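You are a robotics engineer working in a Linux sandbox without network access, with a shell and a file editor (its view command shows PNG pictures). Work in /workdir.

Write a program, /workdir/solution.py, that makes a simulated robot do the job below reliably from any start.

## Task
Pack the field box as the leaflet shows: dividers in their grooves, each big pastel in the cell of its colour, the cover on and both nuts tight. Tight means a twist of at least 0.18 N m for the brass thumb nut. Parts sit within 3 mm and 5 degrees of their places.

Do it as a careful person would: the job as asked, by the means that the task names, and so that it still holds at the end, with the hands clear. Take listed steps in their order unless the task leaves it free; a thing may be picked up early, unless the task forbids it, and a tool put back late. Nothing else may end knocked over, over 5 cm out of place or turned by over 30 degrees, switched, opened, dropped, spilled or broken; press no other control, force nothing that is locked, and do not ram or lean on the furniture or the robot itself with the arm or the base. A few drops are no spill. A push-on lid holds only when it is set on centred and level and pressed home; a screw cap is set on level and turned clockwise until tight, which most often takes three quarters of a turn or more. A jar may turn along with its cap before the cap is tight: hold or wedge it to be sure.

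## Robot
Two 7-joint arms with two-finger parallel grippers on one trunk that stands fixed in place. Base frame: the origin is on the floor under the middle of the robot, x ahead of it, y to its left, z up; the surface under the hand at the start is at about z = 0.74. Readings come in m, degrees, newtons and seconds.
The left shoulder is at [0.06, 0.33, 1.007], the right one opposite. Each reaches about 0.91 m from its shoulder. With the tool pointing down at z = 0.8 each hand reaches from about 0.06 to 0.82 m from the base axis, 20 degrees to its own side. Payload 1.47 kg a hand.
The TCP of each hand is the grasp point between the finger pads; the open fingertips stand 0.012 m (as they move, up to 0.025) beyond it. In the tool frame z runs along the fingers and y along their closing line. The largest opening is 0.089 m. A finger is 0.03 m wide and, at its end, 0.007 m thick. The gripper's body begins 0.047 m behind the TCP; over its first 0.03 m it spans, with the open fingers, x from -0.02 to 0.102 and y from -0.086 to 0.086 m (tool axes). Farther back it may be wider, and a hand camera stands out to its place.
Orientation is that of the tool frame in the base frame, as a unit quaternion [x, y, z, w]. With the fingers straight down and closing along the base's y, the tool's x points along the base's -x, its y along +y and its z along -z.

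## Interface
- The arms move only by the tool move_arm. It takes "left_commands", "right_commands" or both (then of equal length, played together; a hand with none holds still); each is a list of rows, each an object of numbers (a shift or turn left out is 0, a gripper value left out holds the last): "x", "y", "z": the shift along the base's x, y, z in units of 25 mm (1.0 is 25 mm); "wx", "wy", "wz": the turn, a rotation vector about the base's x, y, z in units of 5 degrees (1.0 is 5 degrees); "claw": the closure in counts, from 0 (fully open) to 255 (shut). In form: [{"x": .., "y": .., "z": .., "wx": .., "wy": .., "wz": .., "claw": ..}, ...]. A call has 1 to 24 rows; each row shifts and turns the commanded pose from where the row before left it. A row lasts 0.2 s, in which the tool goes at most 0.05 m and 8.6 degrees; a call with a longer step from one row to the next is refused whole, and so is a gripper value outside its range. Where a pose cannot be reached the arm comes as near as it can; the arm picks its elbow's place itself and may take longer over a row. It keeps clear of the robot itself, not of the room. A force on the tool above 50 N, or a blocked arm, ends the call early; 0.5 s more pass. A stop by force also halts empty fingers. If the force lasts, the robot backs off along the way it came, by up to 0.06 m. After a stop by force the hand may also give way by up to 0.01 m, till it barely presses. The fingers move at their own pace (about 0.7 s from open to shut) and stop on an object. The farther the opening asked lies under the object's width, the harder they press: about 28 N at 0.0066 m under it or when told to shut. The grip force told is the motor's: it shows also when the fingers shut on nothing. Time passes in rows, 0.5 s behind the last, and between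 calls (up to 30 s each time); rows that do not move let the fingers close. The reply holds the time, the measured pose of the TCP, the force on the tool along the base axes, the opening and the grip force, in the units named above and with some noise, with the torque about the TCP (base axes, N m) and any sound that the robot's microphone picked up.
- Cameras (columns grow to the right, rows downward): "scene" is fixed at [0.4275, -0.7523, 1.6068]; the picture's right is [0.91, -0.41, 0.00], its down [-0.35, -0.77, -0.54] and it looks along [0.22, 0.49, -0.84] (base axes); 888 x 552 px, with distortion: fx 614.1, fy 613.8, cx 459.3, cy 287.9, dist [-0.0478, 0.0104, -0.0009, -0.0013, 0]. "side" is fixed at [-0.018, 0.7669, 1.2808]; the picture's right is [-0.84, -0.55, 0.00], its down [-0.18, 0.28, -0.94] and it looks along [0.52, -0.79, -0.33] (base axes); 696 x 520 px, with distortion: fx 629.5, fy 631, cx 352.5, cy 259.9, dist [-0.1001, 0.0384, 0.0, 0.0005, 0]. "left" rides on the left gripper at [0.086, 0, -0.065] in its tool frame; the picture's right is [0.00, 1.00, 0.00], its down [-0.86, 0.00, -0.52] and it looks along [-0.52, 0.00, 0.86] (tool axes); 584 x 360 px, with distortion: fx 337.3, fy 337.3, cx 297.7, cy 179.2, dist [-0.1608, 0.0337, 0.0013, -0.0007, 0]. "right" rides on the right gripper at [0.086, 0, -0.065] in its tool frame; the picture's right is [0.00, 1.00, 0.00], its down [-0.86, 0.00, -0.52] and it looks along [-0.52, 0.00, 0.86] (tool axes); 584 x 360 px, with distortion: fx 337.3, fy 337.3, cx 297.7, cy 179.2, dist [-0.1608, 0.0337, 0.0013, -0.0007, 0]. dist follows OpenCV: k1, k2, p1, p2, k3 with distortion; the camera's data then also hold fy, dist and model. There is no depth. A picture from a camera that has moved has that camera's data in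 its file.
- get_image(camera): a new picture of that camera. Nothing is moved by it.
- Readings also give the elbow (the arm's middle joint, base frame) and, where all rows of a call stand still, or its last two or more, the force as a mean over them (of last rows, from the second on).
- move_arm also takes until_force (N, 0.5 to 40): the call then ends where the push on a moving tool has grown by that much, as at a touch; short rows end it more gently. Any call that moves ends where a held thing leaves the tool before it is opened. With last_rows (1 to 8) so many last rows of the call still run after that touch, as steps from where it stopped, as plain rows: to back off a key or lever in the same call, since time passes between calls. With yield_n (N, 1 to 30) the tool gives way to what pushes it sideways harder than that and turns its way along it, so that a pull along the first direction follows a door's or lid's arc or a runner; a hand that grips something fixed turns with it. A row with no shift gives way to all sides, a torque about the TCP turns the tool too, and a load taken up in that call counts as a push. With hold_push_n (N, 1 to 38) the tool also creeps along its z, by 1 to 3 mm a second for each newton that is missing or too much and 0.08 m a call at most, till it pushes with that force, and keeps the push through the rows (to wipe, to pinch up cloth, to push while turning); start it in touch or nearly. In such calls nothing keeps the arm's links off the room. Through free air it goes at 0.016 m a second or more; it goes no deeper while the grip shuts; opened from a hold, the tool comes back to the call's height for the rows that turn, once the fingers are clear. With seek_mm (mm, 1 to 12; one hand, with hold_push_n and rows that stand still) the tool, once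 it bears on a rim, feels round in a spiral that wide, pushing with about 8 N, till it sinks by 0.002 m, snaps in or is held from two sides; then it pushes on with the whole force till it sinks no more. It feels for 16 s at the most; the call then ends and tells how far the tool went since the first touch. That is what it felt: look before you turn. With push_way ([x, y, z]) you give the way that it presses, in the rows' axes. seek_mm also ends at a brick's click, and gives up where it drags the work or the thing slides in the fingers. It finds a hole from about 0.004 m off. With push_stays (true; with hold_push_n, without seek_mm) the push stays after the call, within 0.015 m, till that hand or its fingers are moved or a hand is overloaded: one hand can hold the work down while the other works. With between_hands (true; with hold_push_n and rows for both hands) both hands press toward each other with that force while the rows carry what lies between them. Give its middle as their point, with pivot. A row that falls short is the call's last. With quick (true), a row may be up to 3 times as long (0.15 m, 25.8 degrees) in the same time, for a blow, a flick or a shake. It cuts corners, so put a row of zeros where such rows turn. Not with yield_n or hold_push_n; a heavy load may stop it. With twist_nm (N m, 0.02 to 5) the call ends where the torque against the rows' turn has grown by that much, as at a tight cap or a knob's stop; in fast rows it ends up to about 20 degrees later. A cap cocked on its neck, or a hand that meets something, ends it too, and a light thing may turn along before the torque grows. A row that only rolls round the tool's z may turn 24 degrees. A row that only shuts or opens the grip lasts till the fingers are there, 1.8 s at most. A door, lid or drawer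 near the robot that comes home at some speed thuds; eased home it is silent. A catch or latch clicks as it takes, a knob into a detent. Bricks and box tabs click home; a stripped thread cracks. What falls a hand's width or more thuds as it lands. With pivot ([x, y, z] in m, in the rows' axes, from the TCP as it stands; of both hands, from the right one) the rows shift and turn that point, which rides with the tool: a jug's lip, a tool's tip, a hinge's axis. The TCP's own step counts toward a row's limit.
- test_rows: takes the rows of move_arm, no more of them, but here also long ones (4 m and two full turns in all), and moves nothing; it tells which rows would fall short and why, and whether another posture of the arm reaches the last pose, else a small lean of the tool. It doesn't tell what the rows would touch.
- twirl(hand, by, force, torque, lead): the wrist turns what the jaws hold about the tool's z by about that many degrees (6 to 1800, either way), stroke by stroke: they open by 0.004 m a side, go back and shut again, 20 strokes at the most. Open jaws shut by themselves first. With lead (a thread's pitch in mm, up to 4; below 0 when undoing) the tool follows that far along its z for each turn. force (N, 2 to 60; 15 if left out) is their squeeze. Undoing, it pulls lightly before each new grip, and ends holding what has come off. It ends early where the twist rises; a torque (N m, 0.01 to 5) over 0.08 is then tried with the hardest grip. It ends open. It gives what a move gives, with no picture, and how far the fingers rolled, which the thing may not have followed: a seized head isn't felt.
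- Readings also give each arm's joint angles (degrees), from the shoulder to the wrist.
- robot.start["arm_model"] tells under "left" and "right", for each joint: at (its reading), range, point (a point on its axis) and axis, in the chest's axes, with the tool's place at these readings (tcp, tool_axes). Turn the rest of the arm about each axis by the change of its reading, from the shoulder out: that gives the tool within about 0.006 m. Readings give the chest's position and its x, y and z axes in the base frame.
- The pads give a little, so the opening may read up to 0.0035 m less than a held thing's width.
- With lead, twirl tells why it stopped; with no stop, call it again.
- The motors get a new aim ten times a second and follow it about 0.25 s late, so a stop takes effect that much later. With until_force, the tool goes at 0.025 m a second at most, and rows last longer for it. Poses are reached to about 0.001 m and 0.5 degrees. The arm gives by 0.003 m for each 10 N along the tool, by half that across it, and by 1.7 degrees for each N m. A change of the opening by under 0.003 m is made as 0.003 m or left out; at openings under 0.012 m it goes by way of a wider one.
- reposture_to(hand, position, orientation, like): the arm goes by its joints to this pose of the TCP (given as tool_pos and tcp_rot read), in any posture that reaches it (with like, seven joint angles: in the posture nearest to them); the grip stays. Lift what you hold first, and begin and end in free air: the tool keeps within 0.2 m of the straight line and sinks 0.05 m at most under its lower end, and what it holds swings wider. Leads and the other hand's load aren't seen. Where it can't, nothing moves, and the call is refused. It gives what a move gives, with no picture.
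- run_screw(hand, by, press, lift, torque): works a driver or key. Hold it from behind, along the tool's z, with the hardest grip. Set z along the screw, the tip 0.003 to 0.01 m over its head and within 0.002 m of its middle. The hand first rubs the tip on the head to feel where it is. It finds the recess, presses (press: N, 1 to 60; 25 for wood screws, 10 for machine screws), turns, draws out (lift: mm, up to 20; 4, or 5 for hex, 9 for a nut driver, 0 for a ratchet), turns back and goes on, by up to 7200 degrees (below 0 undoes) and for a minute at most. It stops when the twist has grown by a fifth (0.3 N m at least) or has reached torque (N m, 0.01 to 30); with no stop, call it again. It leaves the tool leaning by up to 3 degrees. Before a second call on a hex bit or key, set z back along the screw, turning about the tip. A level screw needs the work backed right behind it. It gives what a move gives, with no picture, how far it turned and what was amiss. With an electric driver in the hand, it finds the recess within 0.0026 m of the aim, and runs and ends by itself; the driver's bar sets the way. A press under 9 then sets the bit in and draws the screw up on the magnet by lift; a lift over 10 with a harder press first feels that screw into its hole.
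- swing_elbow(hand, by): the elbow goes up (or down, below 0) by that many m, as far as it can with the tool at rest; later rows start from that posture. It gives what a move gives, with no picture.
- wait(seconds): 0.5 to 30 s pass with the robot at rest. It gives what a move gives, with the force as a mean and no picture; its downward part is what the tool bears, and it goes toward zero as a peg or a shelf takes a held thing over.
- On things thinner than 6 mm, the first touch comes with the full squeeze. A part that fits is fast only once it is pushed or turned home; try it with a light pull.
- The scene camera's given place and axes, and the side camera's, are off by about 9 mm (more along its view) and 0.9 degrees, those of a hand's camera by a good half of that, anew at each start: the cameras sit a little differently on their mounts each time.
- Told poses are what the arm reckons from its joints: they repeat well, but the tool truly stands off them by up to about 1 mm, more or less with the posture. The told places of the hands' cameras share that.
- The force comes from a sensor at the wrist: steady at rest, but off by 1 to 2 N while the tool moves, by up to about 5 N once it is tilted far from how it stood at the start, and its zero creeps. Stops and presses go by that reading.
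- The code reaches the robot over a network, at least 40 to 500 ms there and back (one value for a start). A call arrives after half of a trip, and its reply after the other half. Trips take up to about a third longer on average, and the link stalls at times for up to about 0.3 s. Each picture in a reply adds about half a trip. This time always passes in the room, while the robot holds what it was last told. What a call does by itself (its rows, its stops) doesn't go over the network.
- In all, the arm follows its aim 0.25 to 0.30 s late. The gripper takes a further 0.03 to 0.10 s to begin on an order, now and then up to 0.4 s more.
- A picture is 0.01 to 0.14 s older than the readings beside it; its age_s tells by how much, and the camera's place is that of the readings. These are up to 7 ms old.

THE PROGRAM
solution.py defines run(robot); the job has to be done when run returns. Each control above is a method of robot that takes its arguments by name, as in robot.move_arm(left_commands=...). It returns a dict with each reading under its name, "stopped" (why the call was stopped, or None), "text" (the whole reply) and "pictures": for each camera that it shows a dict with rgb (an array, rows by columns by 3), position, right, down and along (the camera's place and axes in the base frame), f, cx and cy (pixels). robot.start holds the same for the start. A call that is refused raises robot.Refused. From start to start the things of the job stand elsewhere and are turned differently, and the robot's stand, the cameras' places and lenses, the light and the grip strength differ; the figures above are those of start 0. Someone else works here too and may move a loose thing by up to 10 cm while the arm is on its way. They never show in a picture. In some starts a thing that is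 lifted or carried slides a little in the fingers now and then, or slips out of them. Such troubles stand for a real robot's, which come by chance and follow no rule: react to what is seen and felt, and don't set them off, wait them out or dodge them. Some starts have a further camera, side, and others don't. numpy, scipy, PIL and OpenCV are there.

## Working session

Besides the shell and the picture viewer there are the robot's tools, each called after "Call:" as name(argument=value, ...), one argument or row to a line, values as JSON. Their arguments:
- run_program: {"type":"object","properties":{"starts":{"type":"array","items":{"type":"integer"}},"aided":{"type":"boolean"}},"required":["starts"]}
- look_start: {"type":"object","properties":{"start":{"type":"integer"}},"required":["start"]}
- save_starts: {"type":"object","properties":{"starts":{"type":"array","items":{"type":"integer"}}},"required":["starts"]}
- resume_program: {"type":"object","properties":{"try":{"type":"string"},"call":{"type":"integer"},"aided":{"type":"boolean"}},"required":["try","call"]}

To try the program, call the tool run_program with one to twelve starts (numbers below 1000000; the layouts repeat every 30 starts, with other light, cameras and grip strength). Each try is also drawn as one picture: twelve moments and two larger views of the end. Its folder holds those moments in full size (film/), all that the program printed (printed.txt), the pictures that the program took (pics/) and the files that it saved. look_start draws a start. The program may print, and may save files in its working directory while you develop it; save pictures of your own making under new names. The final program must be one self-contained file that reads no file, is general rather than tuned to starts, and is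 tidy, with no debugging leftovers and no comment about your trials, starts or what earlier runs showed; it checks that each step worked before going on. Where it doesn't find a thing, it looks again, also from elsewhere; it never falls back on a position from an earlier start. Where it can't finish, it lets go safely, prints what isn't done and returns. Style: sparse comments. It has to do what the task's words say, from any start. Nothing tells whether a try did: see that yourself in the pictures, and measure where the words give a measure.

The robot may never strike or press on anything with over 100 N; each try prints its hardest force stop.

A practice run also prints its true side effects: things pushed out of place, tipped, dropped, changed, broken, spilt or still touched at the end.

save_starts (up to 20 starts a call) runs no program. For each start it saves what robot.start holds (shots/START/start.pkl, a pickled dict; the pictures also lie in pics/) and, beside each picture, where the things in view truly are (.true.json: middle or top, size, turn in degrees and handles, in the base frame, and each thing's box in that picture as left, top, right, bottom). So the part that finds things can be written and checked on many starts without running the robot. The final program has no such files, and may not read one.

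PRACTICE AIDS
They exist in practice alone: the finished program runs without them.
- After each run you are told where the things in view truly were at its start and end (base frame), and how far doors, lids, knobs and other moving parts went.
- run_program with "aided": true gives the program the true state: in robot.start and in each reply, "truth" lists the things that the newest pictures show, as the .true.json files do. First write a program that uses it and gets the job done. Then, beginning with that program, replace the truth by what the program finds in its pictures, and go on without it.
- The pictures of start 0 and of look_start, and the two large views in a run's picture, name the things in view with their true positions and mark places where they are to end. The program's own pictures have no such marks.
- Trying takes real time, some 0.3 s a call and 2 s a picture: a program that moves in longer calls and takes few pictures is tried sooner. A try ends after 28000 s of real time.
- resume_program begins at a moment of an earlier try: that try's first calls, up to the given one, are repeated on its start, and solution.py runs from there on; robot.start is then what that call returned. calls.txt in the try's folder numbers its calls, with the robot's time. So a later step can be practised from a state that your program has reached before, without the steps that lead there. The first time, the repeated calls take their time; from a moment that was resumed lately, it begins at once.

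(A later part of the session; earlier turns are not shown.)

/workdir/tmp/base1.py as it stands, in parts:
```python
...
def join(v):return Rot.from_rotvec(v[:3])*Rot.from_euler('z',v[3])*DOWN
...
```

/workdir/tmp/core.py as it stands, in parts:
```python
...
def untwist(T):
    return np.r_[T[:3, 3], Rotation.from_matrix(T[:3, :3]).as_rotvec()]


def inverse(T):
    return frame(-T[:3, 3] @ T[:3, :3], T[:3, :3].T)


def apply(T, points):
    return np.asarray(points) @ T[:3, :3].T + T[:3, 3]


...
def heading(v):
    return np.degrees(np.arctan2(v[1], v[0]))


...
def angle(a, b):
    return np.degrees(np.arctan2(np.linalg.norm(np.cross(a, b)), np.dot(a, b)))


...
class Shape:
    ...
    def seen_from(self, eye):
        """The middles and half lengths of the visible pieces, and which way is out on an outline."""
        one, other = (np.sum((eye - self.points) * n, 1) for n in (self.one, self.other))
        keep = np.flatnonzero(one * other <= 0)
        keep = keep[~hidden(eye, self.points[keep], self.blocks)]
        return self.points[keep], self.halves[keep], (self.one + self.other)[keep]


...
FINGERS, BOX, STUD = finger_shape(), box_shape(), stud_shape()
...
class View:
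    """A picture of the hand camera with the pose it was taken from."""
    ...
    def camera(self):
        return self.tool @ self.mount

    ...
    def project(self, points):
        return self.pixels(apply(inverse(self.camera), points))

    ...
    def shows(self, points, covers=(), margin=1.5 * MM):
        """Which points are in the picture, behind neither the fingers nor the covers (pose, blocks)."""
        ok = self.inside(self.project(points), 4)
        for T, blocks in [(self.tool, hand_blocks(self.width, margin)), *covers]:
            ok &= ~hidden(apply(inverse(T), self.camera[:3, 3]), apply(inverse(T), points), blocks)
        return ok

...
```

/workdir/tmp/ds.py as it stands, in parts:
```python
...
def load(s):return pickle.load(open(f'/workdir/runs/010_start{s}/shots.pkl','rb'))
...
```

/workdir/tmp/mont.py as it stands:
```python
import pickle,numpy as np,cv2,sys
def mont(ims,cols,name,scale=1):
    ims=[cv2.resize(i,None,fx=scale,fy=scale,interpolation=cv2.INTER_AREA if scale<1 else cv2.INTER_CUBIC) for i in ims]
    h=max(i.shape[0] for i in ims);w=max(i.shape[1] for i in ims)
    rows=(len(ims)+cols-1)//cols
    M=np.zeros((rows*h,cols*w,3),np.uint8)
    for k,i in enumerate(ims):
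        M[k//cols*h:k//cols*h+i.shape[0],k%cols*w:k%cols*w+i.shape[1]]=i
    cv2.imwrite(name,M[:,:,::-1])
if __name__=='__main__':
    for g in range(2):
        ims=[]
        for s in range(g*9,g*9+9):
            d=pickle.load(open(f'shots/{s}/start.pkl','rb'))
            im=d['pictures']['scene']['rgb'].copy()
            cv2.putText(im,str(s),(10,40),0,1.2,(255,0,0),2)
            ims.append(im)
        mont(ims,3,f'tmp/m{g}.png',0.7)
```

View /workdir/runs/011_start10/film.png

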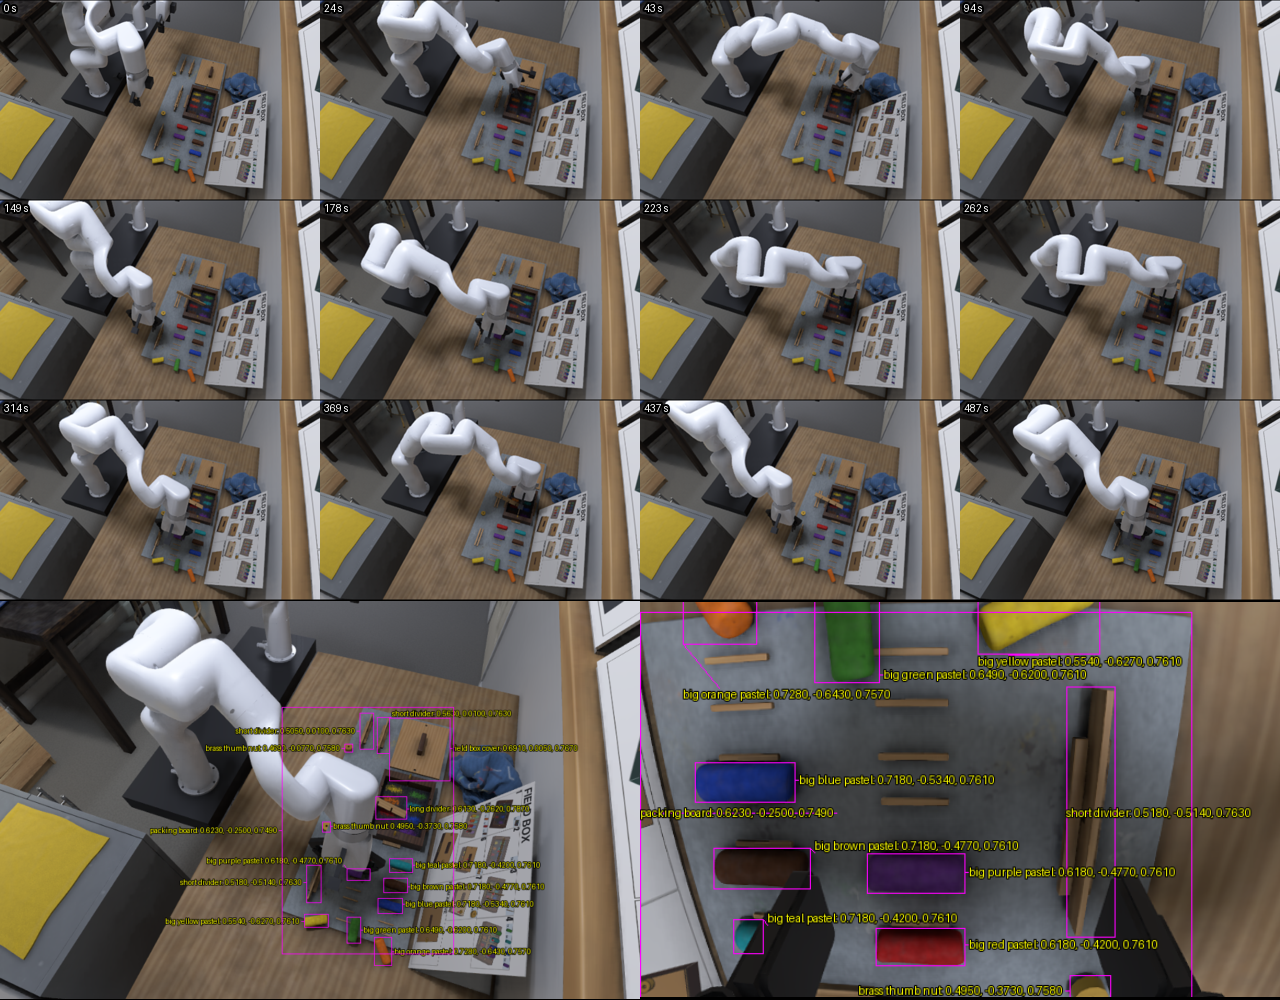

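```bash
cd /workdir && sed -n 13,26p runs/011_start10/log.txt | cut -c1-260; echo; sed -n 204,216p runs/011_start23/log.txt | cut -c1-260; echo;  grep -n -E "==|!!|STOP|HEARD|located|held|chose|in place" runs/011_start0/log.txt | cut -c1-220 | head -60
```

```text
== long divider call 20 t=43
      23 view 9
      25 view 10
  located long divider (548.2 -248.9 775.8 y90.1 p-0.0 t0.0) ERR(0.2 1.1 0.3 y0.1 tilt0)
  chose 0.00 [548.2 -248.9 786.8|-0.0 0.0 90.1] rel [0.0 0.0 11.0|0.0 0.0 0.0] (0.004, 0.02, True) [-44  -1  48 136  18  45 -98]
      28 view 11
    29 feel [547.8 -249.2 794.8|-0.1 -0.1 89.8] e [-0.4 -0.3 -0. ] [-0.1 -0.1 -0.3] F [-0.2, 0.5, -0.3] T [-0.07, -0.03, 0.0] w 19.6  
    30 feel [548.5 -249.0 787.3|-0.1 -0.1 90.4] e [ 0.3 -0.1  0.5] [-0.1 -0.1  0.3] F [0.2, 0.5, -0.2] T [-0.06, 0.04, 0.01] w 19.6  
    31 grip 0.0 -> 4.0 26.1
      34 STOP stopped in row 15 (right hand): the held thing left the tool; the commanded pose is now the measured one
  !! move: it left the fingers
== long divider call 35 t=103
      37 view 12
      39 view 13

== short divider call 246 t=471
      248 view 38
      250 view 39
  located short divider (506.1 -13.3 775.2 y89.9 p-0.0 t0.0) ERR(1.1 -23.3 -0.3 y-0.1 tilt0)
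  chose 0.00 [506.1 6.7 786.1|-0.0 0.0 89.9] rel [20.0 0.0 11.0|0.0 0.0 0.0] (0.004, 0.02, True) [ -8   9  45 128   5  38 -57]
      253 view 40
    254 feel [505.6 6.9 794.0|-0.3 -0.2 89.8] e [-0.5  0.2 -0.1] [-0.3 -0.2 -0.1] F [0.1, 0.4, 0.3] T [-0.08, 0.03, -0.01] w 19.6  
    255 feel [506.5 6.8 786.6|0.3 0.2 89.9] e [0.4 0.1 0.5] [0.3 0.2 0. ] F [0.0, 0.2, 0.1] T [-0.05, 0.02, -0.01] w 19.6  
    256 grip 0.0 -> 3.9 25.5
      259 STOP stopped in row 9 (right hand): the held thing left the tool; the commanded pose is now the measured one
  !! move: it left the fingers
== short divider call 260 t=496
      262 view 41

13:== long divider call 20 t=42
16:  located long divider (597.9 -199.6 775.2 y90.0 p-0.0 t0.0) ERR(-0.1 0.4 -0.3 y0.0 tilt0)
17:  chose 0.00 [597.9 -199.6 786.1|-0.0 0.0 90.0] rel [0.0 0.0 11.0|0.0 0.0 0.0] (0.004, 0.02, True) [-52  19  65 125  -8  44 -73]
23:   held [0.1 0.1 0.9|-0.1 -0.7 -0.1] 0.91 ERR(-0.5 0.2 2.5 y0.3 tilt0)
67:  !! sink: it does not go in
70:== long divider call 86 t=183
73:  located long divider (598.3 -199.6 776.0 y89.9 p-0.0 t0.0) ERR(0.3 0.4 0.5 y-0.1 tilt0)
74:  chose 0.00 [598.3 -199.6 787.0|-0.0 0.0 89.9] rel [0.0 0.0 11.0|0.0 0.0 0.0] (0.004, 0.02, True) [-50  17  62 125  -4  44 -75]
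80:   held [0.0 0.0 -0.1|0.0 0.6 -0.0] 0.91 ERR(-0.1 0.4 0.2 y-0.2 tilt0)
89:  in place long divider True [-0.2 -0.0 -0.2|-0.2 0.1 0.2] 0.90 ERR(-0.4 0.9 0.4 y0.4 tilt0)
90:== short divider call 112 t=229
93:  located short divider (612.4 60.5 775.6 y90.0 p0.0 t0.0) ERR(-0.6 0.5 0.1 y-0.0 tilt0)
94:  chose 0.00 [612.4 80.5 786.6|0.0 0.0 90.0] rel [20.0 0.0 11.0|0.0 0.0 0.0] (0.004, 0.02, True) [ -3  38  48  96 -23  50 -39]
100:   held [0.4 0.1 1.4|0.0 -2.2 -0.0] 0.91 ERR(0.6 0.8 0.5 y-0.0 tilt1)
144:  !! sink: it does not go in
149:== short divider call 177 t=334
152:  located short divider (568.0 -459.7 775.2 y90.0 p-0.0 t0.0) ERR(-0.0 0.3 -0.3 y-0.0 tilt0)
153:  chose 0.00 [568.0 -479.7 786.2|-0.0 0.0 -90.0] rel [20.0 0.0 11.0|0.0 0.0 0.0] (0.004, 0.02, True) [  9  28 -20  97  -2  53  82]
159:   held [0.4 0.1 1.5|0.0 -2.2 -0.0] 0.90 ERR(1.3 0.3 0.4 y-0.2 tilt0)
203:  !! sink: it does not go in
206:== short divider call 241 t=429
209:  located short divider (554.6 60.3 775.5 y90.0 p-0.0 t0.0) ERR(-0.4 0.3 -0.0 y0.0 tilt0)
210:  chose 0.00 [554.5 80.3 786.5|-0.0 0.0 90.0] rel [20.0 0.0 11.0|0.0 0.0 0.0] (0.004, 0.02, True) [ 10  23  31 109  -3  43 -51]
216:   held [0.5 0.2 1.3|-0.0 -1.9 -0.1] 0.92 ERR(0.8 0.3 0.3 y-0.2 tilt0)
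260:  !! sink: it does not go in
263:== short divider call 305 t=529
266:  located short divider (612.4 59.7 775.0 y90.0 p-0.0 t0.0) ERR(-0.6 -0.3 -0.5 y-0.0 tilt0)
267:  chose 0.00 [612.4 79.7 786.0|-0.0 -0.0 90.0] rel [20.0 0.0 11.0|0.0 0.0 0.0] (0.004, 0.02, True) [ 11  30  28  97  -5  47 -50]
273:   held [0.7 0.1 1.5|0.0 -2.3 -0.1] 0.88 ERR(1.1 0.0 0.9 y-0.4 tilt0)
317:  !! sink: it does not go in
321:== short divider call 369 t=623
324:  located short divider (567.8 -461.4 775.2 y90.2 p0.0 t0.0) ERR(-0.2 -0.4 -0.3 y0.2 tilt0)
325:  chose 0.00 [567.9 -481.4 786.2|0.0 0.0 -89.8] rel [20.0 0.0 11.0|0.0 0.0 0.0] (0.004, 0.02, True) [  7  28 -18  96  -4  54  83]
331:   held [-0.5 -0.0 0.6|-0.0 -0.6 0.1] 0.86 ERR(-0.7 0.2 -0.3 y-0.2 tilt0)
332:  !! refit_box: the box is not where it was
335:== short divider call 391 t=665
338:  located short divider (554.9 58.3 774.9 y90.3 p-0.0 t0.0) ERR(-0.1 0.3 -0.6 y0.3 tilt0)
339:  chose 0.00 [554.8 78.3 785.9|-0.0 0.0 90.3] rel [20.0 0.0 11.0|0.0 0.0 0.0] (0.004, 0.02, True) [  9  22  32 110  -4  42 -48]
345:   held [-0.2 -0.1 0.4|0.0 -0.5 0.1] 0.90 ERR(-0.0 0.5 -0.7 y-0.1 tilt0)
346:  !! refit_box: the box is not where it was
349:== short divider call 413 t=705
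352:  located short divider (612.4 50.9 775.2 y90.1 p-0.0 t0.0) ERR(-0.6 -0.1 -0.3 y0.1 tilt0)
353:  chose 0.00 [612.4 70.9 786.2|-0.0 -0.0 90.1] rel [20.0 0.0 11.0|0.0 0.0 0.0] (0.004, 0.02, True) [ 10  29  29  97  -6  49 -50]
358:      425 STOP stopped in row 4 (right hand): the held thing left the tool; the commanded pose is now the measured one
359:  !! move: it left the fingers
360:== short divider call 426 t=722
363:  located short divider (568.4 -461.7 775.3 y90.1 p0.0 t0.0) ERR(-0.6 0.3 -0.2 y0.1 tilt0)
364:  chose 0.00 [568.4 -481.7 786.3|0.0 0.0 -89.9] rel [20.0 0.0 11.0|0.0 0.0 0.0] (0.004, 0.02, True) [  3  28 -13  97  -6  54  84]
370:   held [-0.6 -0.0 0.6|0.0 -0.6 0.1] 0.85 ERR(0.2 0.2 0.1 y-0.2 tilt1)
371:  !! refit_box: the box is not where it was
374:== short divider call 448 t=761
377:  located short divider (554.8 59.2 775.0 y90.4 p-0.0 t0.0) ERR(-0.2 0.2 -0.5 y0.4 tilt0)
378:  chose 0.00 [554.7 79.2 786.0|-0.0 0.0 90.4] rel [20.0 0.0 11.0|0.0 0.0 0.0] (0.004, 0.02, True) [  6  23  35 110  -6  42 -47]
384:   held [-0.4 -0.1 0.4|-0.0 -0.5 0.1] 0.86 ERR(-0.3 0.4 1.6 y0.4 tilt2)
385:  !! refit_box: the box is not where it was
388:== short divider call 470 t=800
397:  located short divider (612.8 50.8 774.9 y90.2 p-0.0 t0.0) ERR(-0.2 -0.2 -0.6 y0.2 tilt0)
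398:  chose 0.00 [612.8 70.8 785.9|-0.0 0.0 90.2] rel [20.0 0.0 11.0|0.0 0.0 0.0] (0.004, 0.02, True) [-11  43  57  97 -32  52 -35]
404:   held [-0.2 0.0 1.1|0.0 -1.5 0.0] 0.89 ERR(0.0 -0.0 0.3 y-0.3 tilt1)
405:  !! refit_box: the box is not where it was
```

```bash
cd /workdir && sed -n 22,68p runs/011_start0/log.txt | grep -v " move " | cut -c1-170; echo ...; sed -n 272,321p runs/011_start0/log.txt | grep -v " move " | cut -c1-170; for s in 1 5; do grep -E "==|!!|STOP|HEARD|held|in place" runs/011_start$s/log.txt | cut -c1-150 | head -24; done
```

```text
      36 view 12
   held [0.1 0.1 0.9|-0.1 -0.7 -0.1] 0.91 ERR(-0.5 0.2 2.5 y0.3 tilt0)
   box (730.6 -199.3 784.0 y0.0 p-0.0 t0.0) 0.93
    40 feel [730.6 -199.2 797.0|0.5 -0.2 -90.1] e [ 0.1 -0.   6.1] [-0.2 -0.1 -0.1] F [0.0, -0.1, 1.1] T [-0.06, -0.02, 0.02] w 4.1 TOUCH 
    43 feel [730.3 -198.7 796.9|0.5 -0.2 -89.7] e [-0.   0.3  6. ] [-0.2 -0.1  0.3] F [0.1, 0.1, 1.0] T [-0.1, -0.01, -0.04] w 4.1 TOUCH 
    46 feel [730.7 -198.9 796.4|0.5 -0.2 -89.8] e [-0.2  0.3  5.5] [-0.2 -0.1  0.1] F [-0.6, 0.0, 0.6] T [-0.04, -0.08, 0.0] w 4.1 TOUCH 
    49 feel [730.2 -198.9 796.4|0.6 0.2 -89.9] e [0.  0.5 5.5] [-0.1  0.3  0. ] F [0.6, 0.2, 0.7] T [-0.04, -0.06, -0.07] w 4.1 TOUCH 
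    52 feel [730.5 -198.8 796.5|0.6 -0.2 -89.8] e [-0.1 -0.1  5.6] [-0.  -0.1  0.1] F [0.1, -0.2, 0.8] T [-0.01, 0.02, 0.0] w 4.1 TOUCH 
    55 feel [730.8 -199.6 796.6|0.6 -0.1 -89.7] e [-0.   0.   5.7] [-0.1 -0.   0.3] F [0.3, 0.0, 0.4] T [-0.06, -0.04, -0.02] w 4.1 TOUCH 
    58 feel [730.1 -199.0 796.4|0.7 -0.1 -90.1] e [ 0.2 -0.   5.5] [ 0.  -0.  -0.1] F [-0.2, 0.1, 0.5] T [0.0, -0.06, 0.01] w 4.1 TOUCH 
    61 feel [730.7 -198.6 796.6|0.6 0.0 -89.7] e [-0.4  0.2  5.7] [-0.   0.1  0.3] F [-0.6, -0.2, 0.4] T [0.03, -0.08, -0.03] w 4.1 TOUCH 
    64 feel [730.7 -199.5 796.4|0.6 -0.0 -90.2] e [0.4 0.3 5.5] [-0.   0.1 -0.2] F [-0.3, -0.3, 0.9] T [-0.02, -0.04, 0.0] w 4.1 TOUCH 
    67 feel [730.5 -198.6 796.4|0.7 -0.2 -89.8] e [ 0.3 -0.1  5.5] [ 0.  -0.2  0.1] F [-0.1, -0.4, 0.9] T [-0.03, -0.05, 0.02] w 4.1 TOUCH 
    70 feel [730.9 -199.8 796.4|0.8 -0.2 -90.3] e [-0.3 -0.3  5.5] [ 0.1 -0.1 -0.4] F [0.3, 0.2, 0.5] T [-0.02, -0.01, 0.07] w 4.1 TOUCH 
    73 feel [730.1 -199.3 797.7|0.3 0.0 -89.8] e [0.4 0.1 6.8] [-0.4  0.1  0.1] F [1.2, 0.2, 0.2] T [0.0, 0.0, 0.0] w 4.1 TOUCH 
    76 feel [730.5 -198.7 796.5|0.8 -0.2 -89.8] e [-0.4 -0.3  5.6] [ 0.1 -0.1  0.1] F [0.3, 0.1, 0.7] T [0.03, 0.02, -0.01] w 4.1 TOUCH 
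    79 feel [730.8 -200.1 796.5|0.8 -0.2 -89.7] e [ 0.1 -0.1  5.6] [ 0.1 -0.1  0.3] F [-0.1, 0.6, 0.8] T [-0.01, -0.08, -0.02] w 4.1 TOUCH 
  !! sink: it does not go in
    83 feel [598.3 -200.0 788.4|-0.6 0.3 89.9] e [ 0.3 -0.3  5.3] [ 0.   0.2 -0.2] F [-0.1, 0.3, 0.5] T [-0.04, -0.03, 0.0] w 4.1 TOUCH 
...
      320 view 34
   held [0.7 0.1 1.5|0.0 -2.3 -0.1] 0.88 ERR(1.1 0.0 0.9 y-0.4 tilt0)
   box (731.6 -200.9 784.0 y-0.1 p-0.0 t0.0) 0.86
    323 feel [750.5 -157.9 821.1|-0.2 2.3 0.1] e [-0.6 -0.9 31.6] [-0.2  0.   0.1] F [0.3, -0.2, 0.3] T [0.01, 0.12, -0.04] w 4.1 TOUCH 
    326 feel [751.7 -156.9 815.6|0.3 2.3 0.2] e [ 0.8  0.3 26.1] [0.4 0.  0.2] F [0.8, 0.2, 0.4] T [0.05, 0.11, -0.02] w 4.1 TOUCH 
    329 feel [749.9 -156.1 816.0|-0.2 2.5 0.2] e [-1.3  0.6 26.5] [-0.2  0.3  0.2] F [0.4, -0.1, 0.3] T [0.05, 0.11, -0.01] w 4.1 TOUCH 
    332 feel [750.4 -156.7 817.3|-0.1 2.4 -0.2] e [-1.   0.7 27.8] [-0.1  0.1 -0.2] F [0.6, 1.2, -0.5] T [0.11, 0.09, 0.05] w 4.1 TOUCH 
    335 feel [749.1 -157.1 815.6|-0.0 2.6 0.5] e [-1.5 -0.2 26.1] [0.  0.4 0.4] F [0.1, 0.2, 0.6] T [0.0, 0.08, -0.01] w 4.1 TOUCH 
    338 feel [751.8 -156.4 815.3|0.1 2.2 -0.3] e [ 0.2  0.3 25.8] [ 0.1 -0.1 -0.4] F [1.4, 0.2, 0.5] T [0.07, 0.1, -0.01] w 4.1 TOUCH 
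    341 feel [750.7 -157.0 815.8|-0.1 2.3 0.2] e [-0.3  0.6 26.3] [-0.1  0.   0.2] F [0.0, 1.0, 0.4] T [0.1, 0.02, 0.03] w 4.1 TOUCH 
    344 feel [749.6 -156.8 815.5|-0.1 2.4 -0.3] e [-1.2 -0.4 26. ] [-0.1  0.1 -0.4] F [-0.3, 0.5, 0.6] T [-0.05, 0.04, -0.02] w 4.1 TOUCH 
    347 feel [750.8 -157.2 815.5|0.2 2.5 0.5] e [-1.   0.1 26. ] [0.3 0.3 0.4] F [-0.9, 0.9, 0.7] T [0.1, -0.04, 0.03] w 4.1 TOUCH 
    350 feel [749.0 -157.6 815.1|-0.2 2.6 0.0] e [-1.4 -0.3 25.6] [-0.2  0.4 -0. ] F [-0.3, 0.8, 0.5] T [0.02, 0.04, -0.04] w 4.1 TOUCH 
    353 feel [750.4 -156.4 818.3|-0.1 2.3 -0.2] e [-1.1 -0.1 28.8] [-0.1  0.  -0.2] F [0.3, 0.4, 0.2] T [-0.02, 0.03, -0.02] w 4.1 TOUCH 
    356 feel [751.0 -157.8 821.4|-0.1 2.2 0.3] e [-0.4  0.  31.9] [-0.1 -0.1  0.3] F [-0.1, -0.2, 0.7] T [0.07, 0.05, -0.02] w 4.1 TOUCH 
    359 feel [749.7 -157.0 814.7|-0.2 2.6 0.2] e [-0.7 -0.4 25.2] [-0.2  0.4  0.2] F [0.1, -0.1, 1.3] T [0.06, 0.07, -0.02] w 4.1 TOUCH 
    362 feel [750.2 -157.2 816.7|-0.1 2.4 -0.2] e [-1.8 -0.4 27.2] [-0.1  0.1 -0.2] F [-0.5, -0.2, -0.5] T [0.09, 0.0, -0.03] w 4.1 TOUCH 
  !! sink: it does not go in
    366 feel [612.2 78.9 801.2|-2.1 -0.0 90.2] e [-0.3 -0.3 19.7] [0.2 0.  0.1] F [0.3, 0.2, 0.4] T [0.03, 0.01, -0.04] w 4.1 TOUCH 
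    367 grip 20.0 -> 20.1 0.1
== short divider call 369 t=623
== long divider call 20 t=39
   held [2.6 -0.2 1.8|0.2 -2.6 -0.2] 0.94 ERR(-0.7 -2.0 0.8 y0.1 tilt1)
  !! sink: it does not go in
== long divider call 85 t=174
   held [1.9 -0.2 1.9|0.2 -2.7 -0.2] 0.91 ERR(-0.1 -2.0 1.9 y-0.3 tilt0)
  !! sink: it does not go in
== long divider call 149 t=270
   held [3.0 -0.2 1.8|0.2 -2.4 -0.2] 0.93 ERR(-0.6 -1.8 0.7 y-0.5 tilt0)
  !! sink: it does not go in
== long divider call 213 t=365
   held [2.4 -0.2 1.7|0.2 -2.5 -0.2] 0.93 ERR(0.0 -1.8 1.9 y-0.0 tilt0)
  !! sink: it does not go in
== long divider call 20 t=43
   held [0.9 -0.2 1.3|0.0 -1.3 0.1] 0.94 ERR(-0.3 -0.4 0.0 y0.3 tilt0)
  !! sink: it does not go in
== long divider call 85 t=184
   held [1.4 -0.2 0.7|0.1 -0.7 0.2] 0.95 ERR(-0.3 -1.8 2.6 y0.3 tilt0)
  !! sink: it does not go in
== long divider call 149 t=287
   held [0.9 -0.2 1.4|0.0 -1.5 0.1] 0.94 ERR(-0.1 -1.5 0.2 y0.5 tilt0)
  !! sink: it does not go in
== long divider call 213 t=394
   held [1.1 -0.2 0.9|0.0 -2.1 0.1] 0.95 ERR(0.2 -1.3 0.8 y0.3 tilt0)
  !! sink: it does not go in
```

```bash
cd /workdir && cat tmp/ds.py | head -70; cat > tmp/rec.py <<'EOF'
import sys,pickle,os
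sys.path.insert(0,'/workdir/tmp')
os.system('cat /workdir/src/[a-z]_*.py > /workdir/tmp/core.py')
from core import *
import core
class Rec:
    def __init__(s,path):
        s.r=pickle.load(open('/workdir/runs/%s/rec.pkl'%path,'rb')); s.events=s.r['events']; s.mount=s.r['mount']; s.light=s.r['light']; s.box=s.r['box']
    def view(s,i):
        v=s.r['views'][i]; p=dict(v['pic']); p['rgb']=cv2.imdecode(p['png'],1)
        w=View(p,v['width'],s.mount,s.light); w.truth=v['truth']; w.call=v['call']; w.age=p.get('age_s'); return w
def F(T):
    v = untwist(T); return '[%s|%s]' % (' '.join('%5.1f' % x for x in v[:3] * 1e3), ' '.join('%5.1f' % x for x in np.degrees(v[3:])))
def O(T):
    return 'None' if T is None else '(%s y%.1f p%.1f t%.1f)' % (' '.join('%.1f' % x for x in T[:3, 3] * 1e3), heading(T[:3, 0]), 90 - angle(T[:3, 0], Z), angle(T[:3, 2], Z))
def drawn(view,items,scale=2,crop=None):
    im=cv2.resize(np.clip(view.rgb,0,255).astype(np.uint8),None,fx=scale,fy=scale,interpolation=cv2.INTER_CUBIC)
    for shape,T,col in items:
        pts,halves,_=shape.seen_from(apply(inverse(T),view.camera[:3,3]))
        ok=view.shows(apply(T,pts))
        for p,h in zip(pts[ok],halves[ok]):
            a,b=((view.project(apply(T,[p-h*.5,p+h*.5]))+.5)*scale-.5)
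            cv2.line(im,tuple(np.int32(a*16)),tuple(np.int32(b*16)),col,1,cv2.LINE_AA,4)
    if crop: im=im[crop[1]*scale:crop[3]*scale,crop[0]*scale:crop[2]*scale]
    return im
def sheet(ims,cols,name):
    h=max(i.shape[0] for i in ims); w=max(i.shape[1] for i in ims)
    ims=[cv2.copyMakeBorder(i,0,h-i.shape[0],0,w-i.shape[1],cv2.BORDER_CONSTANT) for i in ims]
    while len(ims)%cols: ims.append(ims[0]*0)
    cv2.imwrite('/workdir/tmp/'+name,np.vstack([np.hstack(ims[i:i+cols]) for i in range(0,len(ims),cols)])[...,::-1])
EOF
cat > tmp/t20.py <<'EOF'
from rec import *
ims=[]
for run,k in (('011_start0',0),('011_start0',2),('011_start1',0),('011_start23',2)):
    R=Rec(run); e=[e for e in R.events if e['kind']=='held'][k]; v=R.view(e['view']); print(v.age)
    ims.append(drawn(v,[],2,(160,0,440,360)))
sheet(ims,4,'a.png')
EOF
cd tmp && python t20.py
```

```text
import pickle,glob,sys,cv2,numpy as np
sys.path.insert(0,'/workdir/tmp')
from mont import mont
STARTS=[2, 3, 9, 12, 14, 16, 17, 22, 23, 25, 28, 6]
def load(s):return pickle.load(open(f'/workdir/runs/010_start{s}/shots.pkl','rb'))
def lab(im,t):return cv2.putText(np.ascontiguousarray(im).copy(),str(t),(5,18),0,.6,(255,0,0),2)
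from core import *
def views(s,tag=None,mount=MOUNT):
    return [View(x['pic'],x['read']['right_gripper_width'],mount) for x in load(s)['shots'] if tag is None or x['tag']==tag]
def true_box(s):
    ld=[t for t in load(s)['truth'] if t['name']=='long divider'][0]['centre'];return frame([ld[0]+.133,ld[1],.785])
def draw(v,items,scale=2,crop=None,gam=.7,blocks=False):
    im=cv2.resize((255*(v.rgb/255)**gam).astype(np.uint8),None,fx=scale,fy=scale,interpolation=cv2.INTER_CUBIC)
    for shape,T,*c in items:
        p,h,_=shape.seen_from(apply(inverse(T),v.camera[:3,3]));ok=v.shows(apply(T,p),margin=0)
        for a,b in zip(v.project(apply(T,(p-h*.5)[ok])),v.project(apply(T,(p+h*.5)[ok]))):
            cv2.line(im,tuple(np.int32(((a+.5)*scale-.5)*16)),tuple(np.int32(((b+.5)*scale-.5)*16)),c[0] if c else (0,255,0),1,cv2.LINE_AA,4)
    if blocks:
        for b in hand_blocks(v.width):
            C=np.array([[b[i,0],b[j,1],b[k,2]] for i in (0,1) for j in (0,1) for k in (0,1)]);
            for i in range(8):
                for d in (1,2,4):
                    if not i&d:cv2.polylines(im,[np.int32(((v.project(apply(v.tool,np.linspace(C[i],C[i+d],8)))+.5)*scale-.5)*16)],False,(255,0,255),1,cv2.LINE_AA,4)
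    if crop is not None:
        u,w=np.int32(v.project(np.array(crop[0]))*scale);r=crop[1]*scale;im=cv2.copyMakeBorder(im,r,r,r,r,0);u=np.clip(u,0,im.shape[1]-2*r);w=np.clip(w,0,im.shape[0]-2*r);im=im[w:w+2*r,u:u+2*r]
    return im
def fmt(T):
    v=untwist(T);return '[%s | %s]'%(' '.join('%.2f'%x for x in v[:3]*1e3),' '.join('%.2f'%x for x in np.degrees(v[3:])))
def fit_dims(make,dims,groups,prior,reach=3,its=4,verbose=True,**opt):
    """groups: list of [views, T]; T in base, or ('tool',H)"""
    names=list(dims);x=np.array([dims[n] for n in names],float);G0=[g[1] for g in groups]
    for it in range(its):
        S=make(**dict(zip(names,x)));D=[(make(**dict(zip(names,x+1e-3*np.eye(len(x))[i]))).points-S.points)/1e-3 for i in range(len(x))]
        key={tuple(p):i for i,p in enumerate(S.points)}
        R=[];O=[];W=[];n=len(groups)
        for gi,g in enumerate(groups):
            for v in g[0]:
                T=v.tool@g[1] if len(g)>2 else g[1]
                p,sl,o,w=v.edges(S,T,reach,**opt);idx=[key[tuple(q)] for q in p]
                r=np.zeros((len(p),len(x)+6*n));r[:,:len(x)]=np.array([np.sum(d[idx]*sl,1) for d in D]).T;r[:,len(x)+6*gi:len(x)+6*gi+6]=motion_rows(p,sl)
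                R.append(r);O.append(o);W.append(w)
        R,O,W=map(np.concatenate,(R,O,W))
        st=solve(R,O,W,np.r_[np.zeros(len(x)),np.concatenate([untwist(inverse(a)@g[1]) for a,g in zip(G0,groups)])],np.r_[np.ones(len(x)),np.tile(prior,n)],max(.5,reach*.3-it*.2))
        x+=st[:len(x)]
        for gi,g in enumerate(groups):g[1]=g[1]@twist(st[len(x)+6*gi:len(x)+6*gi+6])
    if verbose:print({k:round(v,2) for k,v in zip(names,x)},np.median(abs(O-R@st)))
    return dict(zip(names,x))
def calviews(s):
    M=pickle.load(open('/workdir/tmp/cal.pkl','rb'));V=views(s,None,M[s][0]);b=M[s][1][:3,3];rng=np.random.default_rng(0)
    P=np.c_[b[0]+rng.uniform(-.2,-.16,200),b[1]+rng.uniform(0,.15,200),np.full(200,.751)]
    wb=np.median(np.concatenate([sample(v.image,v.project(P[v.shows(P)])) for v in V[1:3]]),0)
    for v in V:v.white=wb
    return V,M[s][1],M[s][1][:3,3]-true_box(s)[:3,3]+[0,0,.0012]
0.034
0.05
0.039
0.047
```

View /workdir/tmp/a.png

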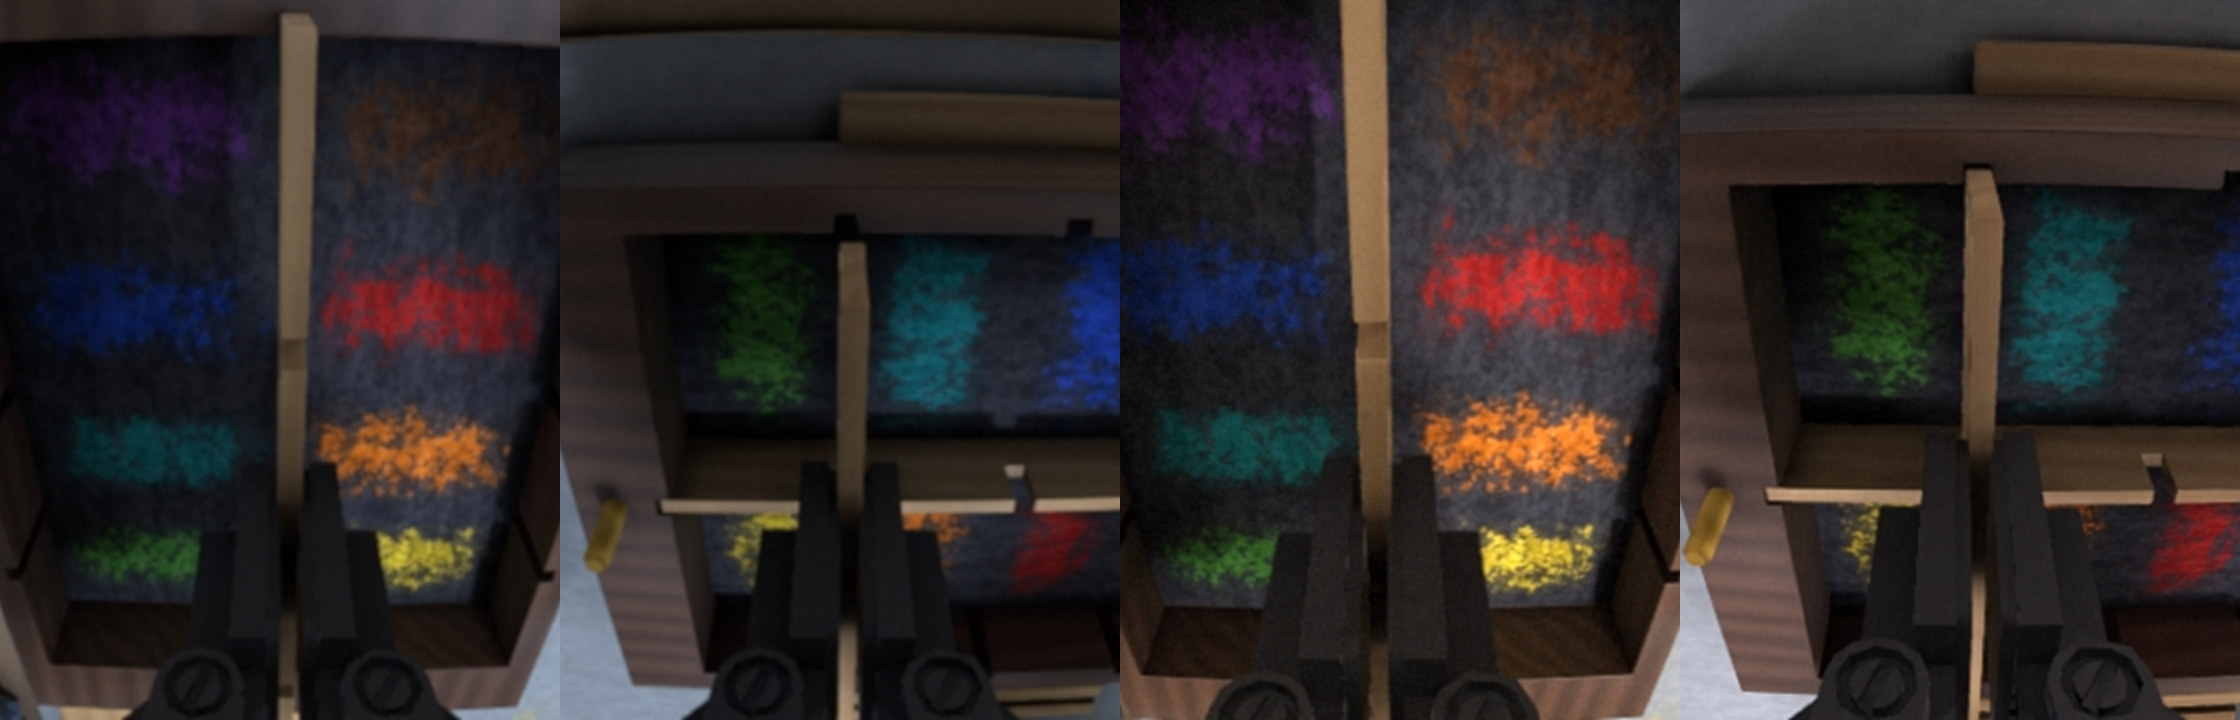

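```bash
cd /workdir/tmp && cat > t20.py <<'EOF'
from rec import *
ims=[]
R=Rec('011_start0')
E=[e for e in R.events if e['kind']=='held']
for e in E[2:8]:
    v=R.view(e['view']); v.rgb=255*(v.rgb/255)**.7
    ims.append(drawn(v,[(BOX,e['box'],(0,255,0))],1))
    print(v.call,[(t['name'],t['centre'],t.get('yaw'),t.get('tilt')) for t in v.truth if 'long' in t['name'] or 'box' in t['name'][-4:]])
sheet(ims,3,'a.png')
EOF
python t20.py
```

```text
127 [('long divider', [0.731, -0.201, 0.771], 90.0, 0), ('walnut field box', [0.731, -0.2, 0.777], -90.0, 0)]
192 [('long divider', [0.73, -0.2, 0.771], 90.0, 0), ('walnut field box', [0.73, -0.2, 0.777], -90.0, 0)]
256 [('long divider', [0.732, -0.2, 0.771], 90.0, 0), ('walnut field box', [0.732, -0.2, 0.777], -90.0, 0)]
320 [('long divider', [0.732, -0.201, 0.771], 90.0, 0), ('walnut field box', [0.732, -0.201, 0.777], -90.0, 0)]
384 [('long divider', [0.641, -0.191, 0.779], 70.0, 1)]
406 [('long divider', [0.642, -0.191, 0.779], 70.0, 1)]
```

View /workdir/tmp/a.png

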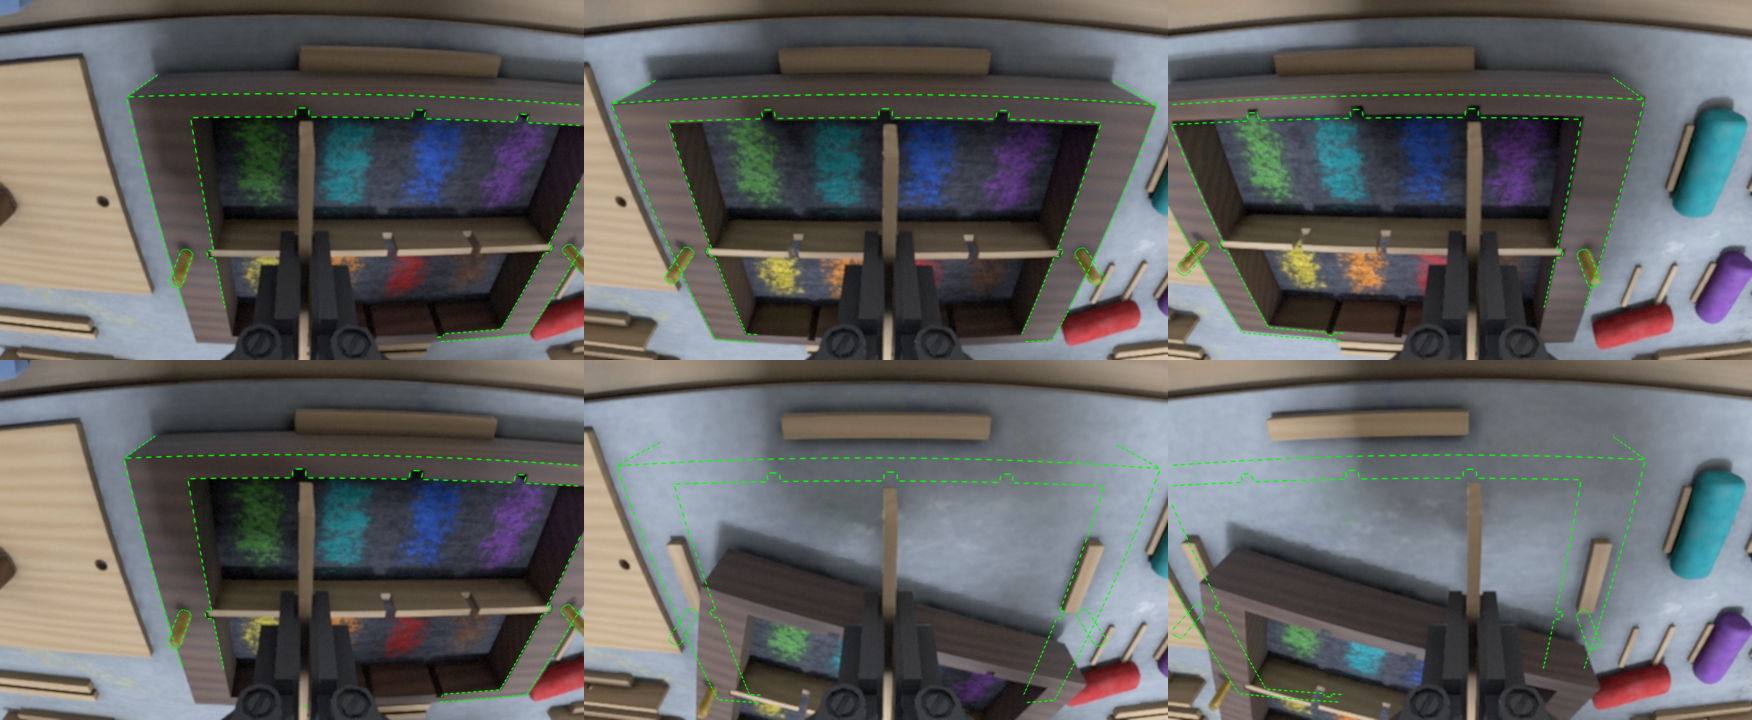

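```bash
cd /workdir/tmp && grep -E "==|!!|STOP|HEARD|held|in place|located|chose|feel|grip" ../runs/011_start19/log.txt | sed -n '/pastel/,$p' | cut -c1-175 | head -48; cat > t20.py <<'EOF'
from rec import *
ims=[]
R=Rec('011_start19')
E=[e for e in R.events if e['kind']=='held' and 'pastel' in e['name']]
for e in E[:4]:
    v=R.view(e['view']); v.rgb=255*(v.rgb/255)**.7
    ims.append(drawn(v,[],2,(190,110,410,360)))
E=[e for e in R.events if e['kind']=='placed' and 'pastel' in e['name']]
v=R.view(E[-1]['view']); v.rgb=255*(v.rgb/255)**.7
print([(t['name'],t['centre'],t.get('yaw'),t.get('tilt'),t.get('size')) for t in v.truth if 'pastel' in t['name']])
a=drawn(v,[],2); v=R.view(E[-1]['view']-1); v.rgb=255*(v.rgb/255)**.7
sheet(ims,4,'a.png'); sheet([a,drawn(v,[],2)],2,'b.png')
EOF
python t20.py
```

```text
== green pastel call 131 t=237
  located green pastel (690.6 -619.5 748.2 y29.5 p1.4 t1.4) ERR(-1.4 -0.5 -1.8 y-0.5 tilt179)
  chose 0.15 [688.4 -620.8 768.2|3.6 -6.4 29.5] rel [-2.1 0.0 20.1|0.0 -6.0 0.0] (0.0225, 0.034, True) [-50  37  32  93 -12  47 -46]
    139 feel [687.5 -621.3 776.5|3.5 -6.7 29.6] e [ 0.  -0.   0.3] [-0.1 -0.2  0.1] F [0.1, 0.1, 0.1] T [-0.01, 0.01, 0.01] w 34.0  
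    140 feel [688.5 -621.0 767.9|3.7 -6.0 29.6] e [ 0.1 -0.2 -0.3] [0.1 0.4 0.1] F [0.5, 0.2, 0.6] T [-0.01, 0.09, 0.01] w 34.0  
    141 grip 0.0 -> 22.0 27.2
   held [2.0 -0.4 0.7|-0.0 0.7 0.2] 0.59 ERR(0.8 0.0 -1.5 y-0.1 tilt179)
    148 feel [762.7 -133.2 802.3|-0.1 -6.7 -0.5] e [0.4 0.5 0.7] [-0.1  0.   0.1] F [0.4, 0.3, 1.0] T [-0.02, 0.06, 0.0] w 22.0 TOUCH 
    149 grip 26.0 -> 25.2 0.0
  in place green pastel False [-2.8 0.2 1.7|0.0 -7.4 2.0] 0.59 ERR(-1.2 -1.1 1.5 y-0.2 tilt179)
== teal pastel call 155 t=274
  located teal pastel (766.6 -369.5 758.1 y0.2 p-0.9 t0.9) ERR(-1.4 0.5 -2.9 y0.2 tilt0)
  chose 2.37 [753.0 -369.5 781.5|-0.0 0.9 0.2] rel [-14.0 0.0 23.2|0.0 0.0 0.0] (0.0225, 0.034, True) [ -9  44  17  76 -17  49  12]
    163 feel [752.3 -371.7 789.3|-0.1 1.1 -0.2] e [-0.8 -2.2 -0.2] [-0.1  0.2 -0.4] F [0.1, 0.0, 0.5] T [0.01, 0.02, 0.01] w 34.4  
    164 feel [752.9 -369.0 781.4|0.2 0.5 0.3] e [-0.1  0.5 -0.1] [ 0.2 -0.4  0.2] F [0.1, -0.5, 0.6] T [0.09, 0.02, 0.01] w 34.4  
    165 grip 0.0 -> 22.4 26.8
   held [0.9 -0.1 1.3|-0.0 -3.7 -0.2] 0.54 ERR(-1.0 -0.5 -1.8 y-0.4 tilt1)
    172 feel [751.1 -176.2 821.2|-0.1 3.0 0.3] e [-2.   1.  20.2] [-0.1 -0.7  0.4] F [0.3, -0.1, -0.4] T [0.03, 0.06, 0.0] w 22.4  
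    173 grip 26.0 -> 25.6 0.1
  in place teal pastel False None 0.41 [([0.765, -0.169, 0.77], 2.0, 104)]
== blue pastel call 179 t=304
  located blue pastel (733.7 -539.1 758.5 y100.9 p-2.6 t2.6) ERR(-0.3 -0.1 -2.5 y-0.1 tilt0)
  chose 1.20 [733.5 -538.1 781.7|-2.5 -0.5 -79.1] rel [0.0 0.0 23.2|0.0 0.0 0.0] (0.0225, 0.034, True) [  8  63 -41  52  27  60  58]
    187 feel [733.1 -537.5 790.3|-2.4 -0.4 -79.0] e [-0.3  0.2  0.6] [0.1 0.1 0.1] F [-0.2, 0.9, 0.8] T [-0.11, -0.02, 0.02] w 34.8  
    188 feel [733.4 -537.9 781.7|-2.4 -0.2 -79.0] e [-0.1  0.2 -0. ] [0.1 0.3 0. ] F [-0.1, -0.4, 0.5] T [0.09, -0.02, 0.01] w 34.8  
    189 grip 0.0 -> 22.8 27.0
   held [-0.3 -0.2 0.9|-0.0 5.4 -0.1] 0.69 ERR(-0.5 -0.4 -1.9 y0.1 tilt2)
    196 feel [764.8 -220.8 801.3|-0.1 -5.4 -0.2] e [0.8 0.3 0.1] [-0.1 -0.  -0.2] F [-0.4, 0.0, 0.6] T [0.03, 0.01, 0.02] w 22.8  
    197 grip 26.0 -> 26.0 0.2
  in place blue pastel False [2.6 -1.1 0.9|-0.0 -3.1 -3.7] 0.69 ERR(-1.0 -0.3 0.7 y1.1 tilt0)
== purple pastel call 203 t=337
  located purple pastel (667.1 -427.6 758.3 y0.7 p1.6 t1.6) ERR(-0.9 -0.6 -2.7 y0.7 tilt0)
  chose 1.20 [666.5 -427.6 781.5|0.0 -1.6 0.7] rel [0.0 0.0 23.2|0.0 0.0 0.0] (0.0225, 0.034, True) [ 24  27 -29 107  21  37 -17]
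    211 feel [666.0 -427.4 790.2|-0.2 -1.6 0.8] e [-0.2  0.2  0.7] [-0.2 -0.   0.1] F [0.2, 0.0, 0.1] T [0.02, 0.03, 0.01] w 34.0  
    212 feel [666.9 -427.6 780.9|0.1 -1.7 0.5] e [ 0.4 -0.  -0.6] [ 0.1 -0.1 -0.3] F [0.0, 0.1, 0.4] T [0.02, 0.01, 0.02] w 34.0  
    213 grip 0.0 -> 22.0 27.1
   held [-0.5 -0.1 1.1|0.0 3.7 0.6] 0.58 ERR(-2.0 0.1 -1.3 y0.1 tilt2)
    220 feel [766.4 -265.0 802.3|-0.1 -3.7 -0.7] e [0.9 0.1 1.5] [-0.1  0.1  0.1] F [0.1, 0.2, 0.8] T [0.0, 0.03, 0.01] w 22.0 TOUCH 
    221 grip 26.0 -> 25.2 0.0
  in place purple pastel True [-0.5 -1.1 -1.5|0.0 -6.5 0.3] 0.55 ERR(-3.6 -1.7 -1.7 y2.0 tilt0)
== yellow pastel call 227 t=371
  located yellow pastel (667.6 -485.1 757.2 y1.5 p1.9 t1.9) ERR(-0.4 -1.1 -3.8 y1.5 tilt0)
  chose 2.37 [680.8 -484.7 780.9|0.1 -1.9 1.5] rel [14.0 0.0 23.2|0.0 0.0 0.0] (0.0225, 0.034, True) [ 18  27 -29 106  23  39 -25]
    235 feel [680.5 -484.1 789.4|0.0 -2.1 1.6] e [-0.   0.6  0.5] [-0.  -0.1  0.1] F [-0.6, -0.1, 0.3] T [0.04, -0.07, 0.01] w 34.0  
    236 feel [680.5 -485.3 781.1|0.0 -2.1 1.6] e [-0.3 -0.6  0.2] [-0.  -0.1  0.1] F [-0.1, 0.0, 0.1] T [0.02, -0.01, 0.02] w 34.0  
    237 grip 0.0 -> 22.4 27.0
   held [-0.8 0.1 0.5|0.0 5.7 -0.1] 0.66 ERR(-1.9 -0.2 -3.8 y0.4 tilt7)
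    244 feel [706.5 -132.8 802.3|-0.1 -5.8 -0.5] e [0.6 0.3 1.5] [-0.1 -0.1 -0.3] F [-0.1, 0.0, 0.5] T [0.01, 0.03, 0.01] w 22.4 TOUCH 
[('big yellow pastel', [0.696, -0.13, 0.769], -1.0, 0, [0.06, 0.023, 0.02]), ('big orange pastel', [0.694, -0.177, 0.769], -177.0, 0, [0.06, 0.023, 0.02]), ('big red pastel', [0.696, -0.216, 0.769], 0.0, 29, [0.06, 0.022, 0.02]), ('big brown pastel', [0.696, -0.264, 0.769], -1.0, 0, [0.059, 0.023, 0.02]), ('big green pastel', [0.765, -0.132, 0.769], -179.0, 179, [0.06, 0.023, 0.02]), ('big teal pastel', [0.765, -0.17, 0.77], 2.0, 104, [0.059, 0.022, 0.02]), ('big blue pastel', [0.769, -0.222, 0.769], -5.0, 0, [0.06, 0.023, 0.02]), ('big purple pastel', [0.768, -0.265, 0.769], -2.0, 0, [0.059, 0.022, 0.02])]
```

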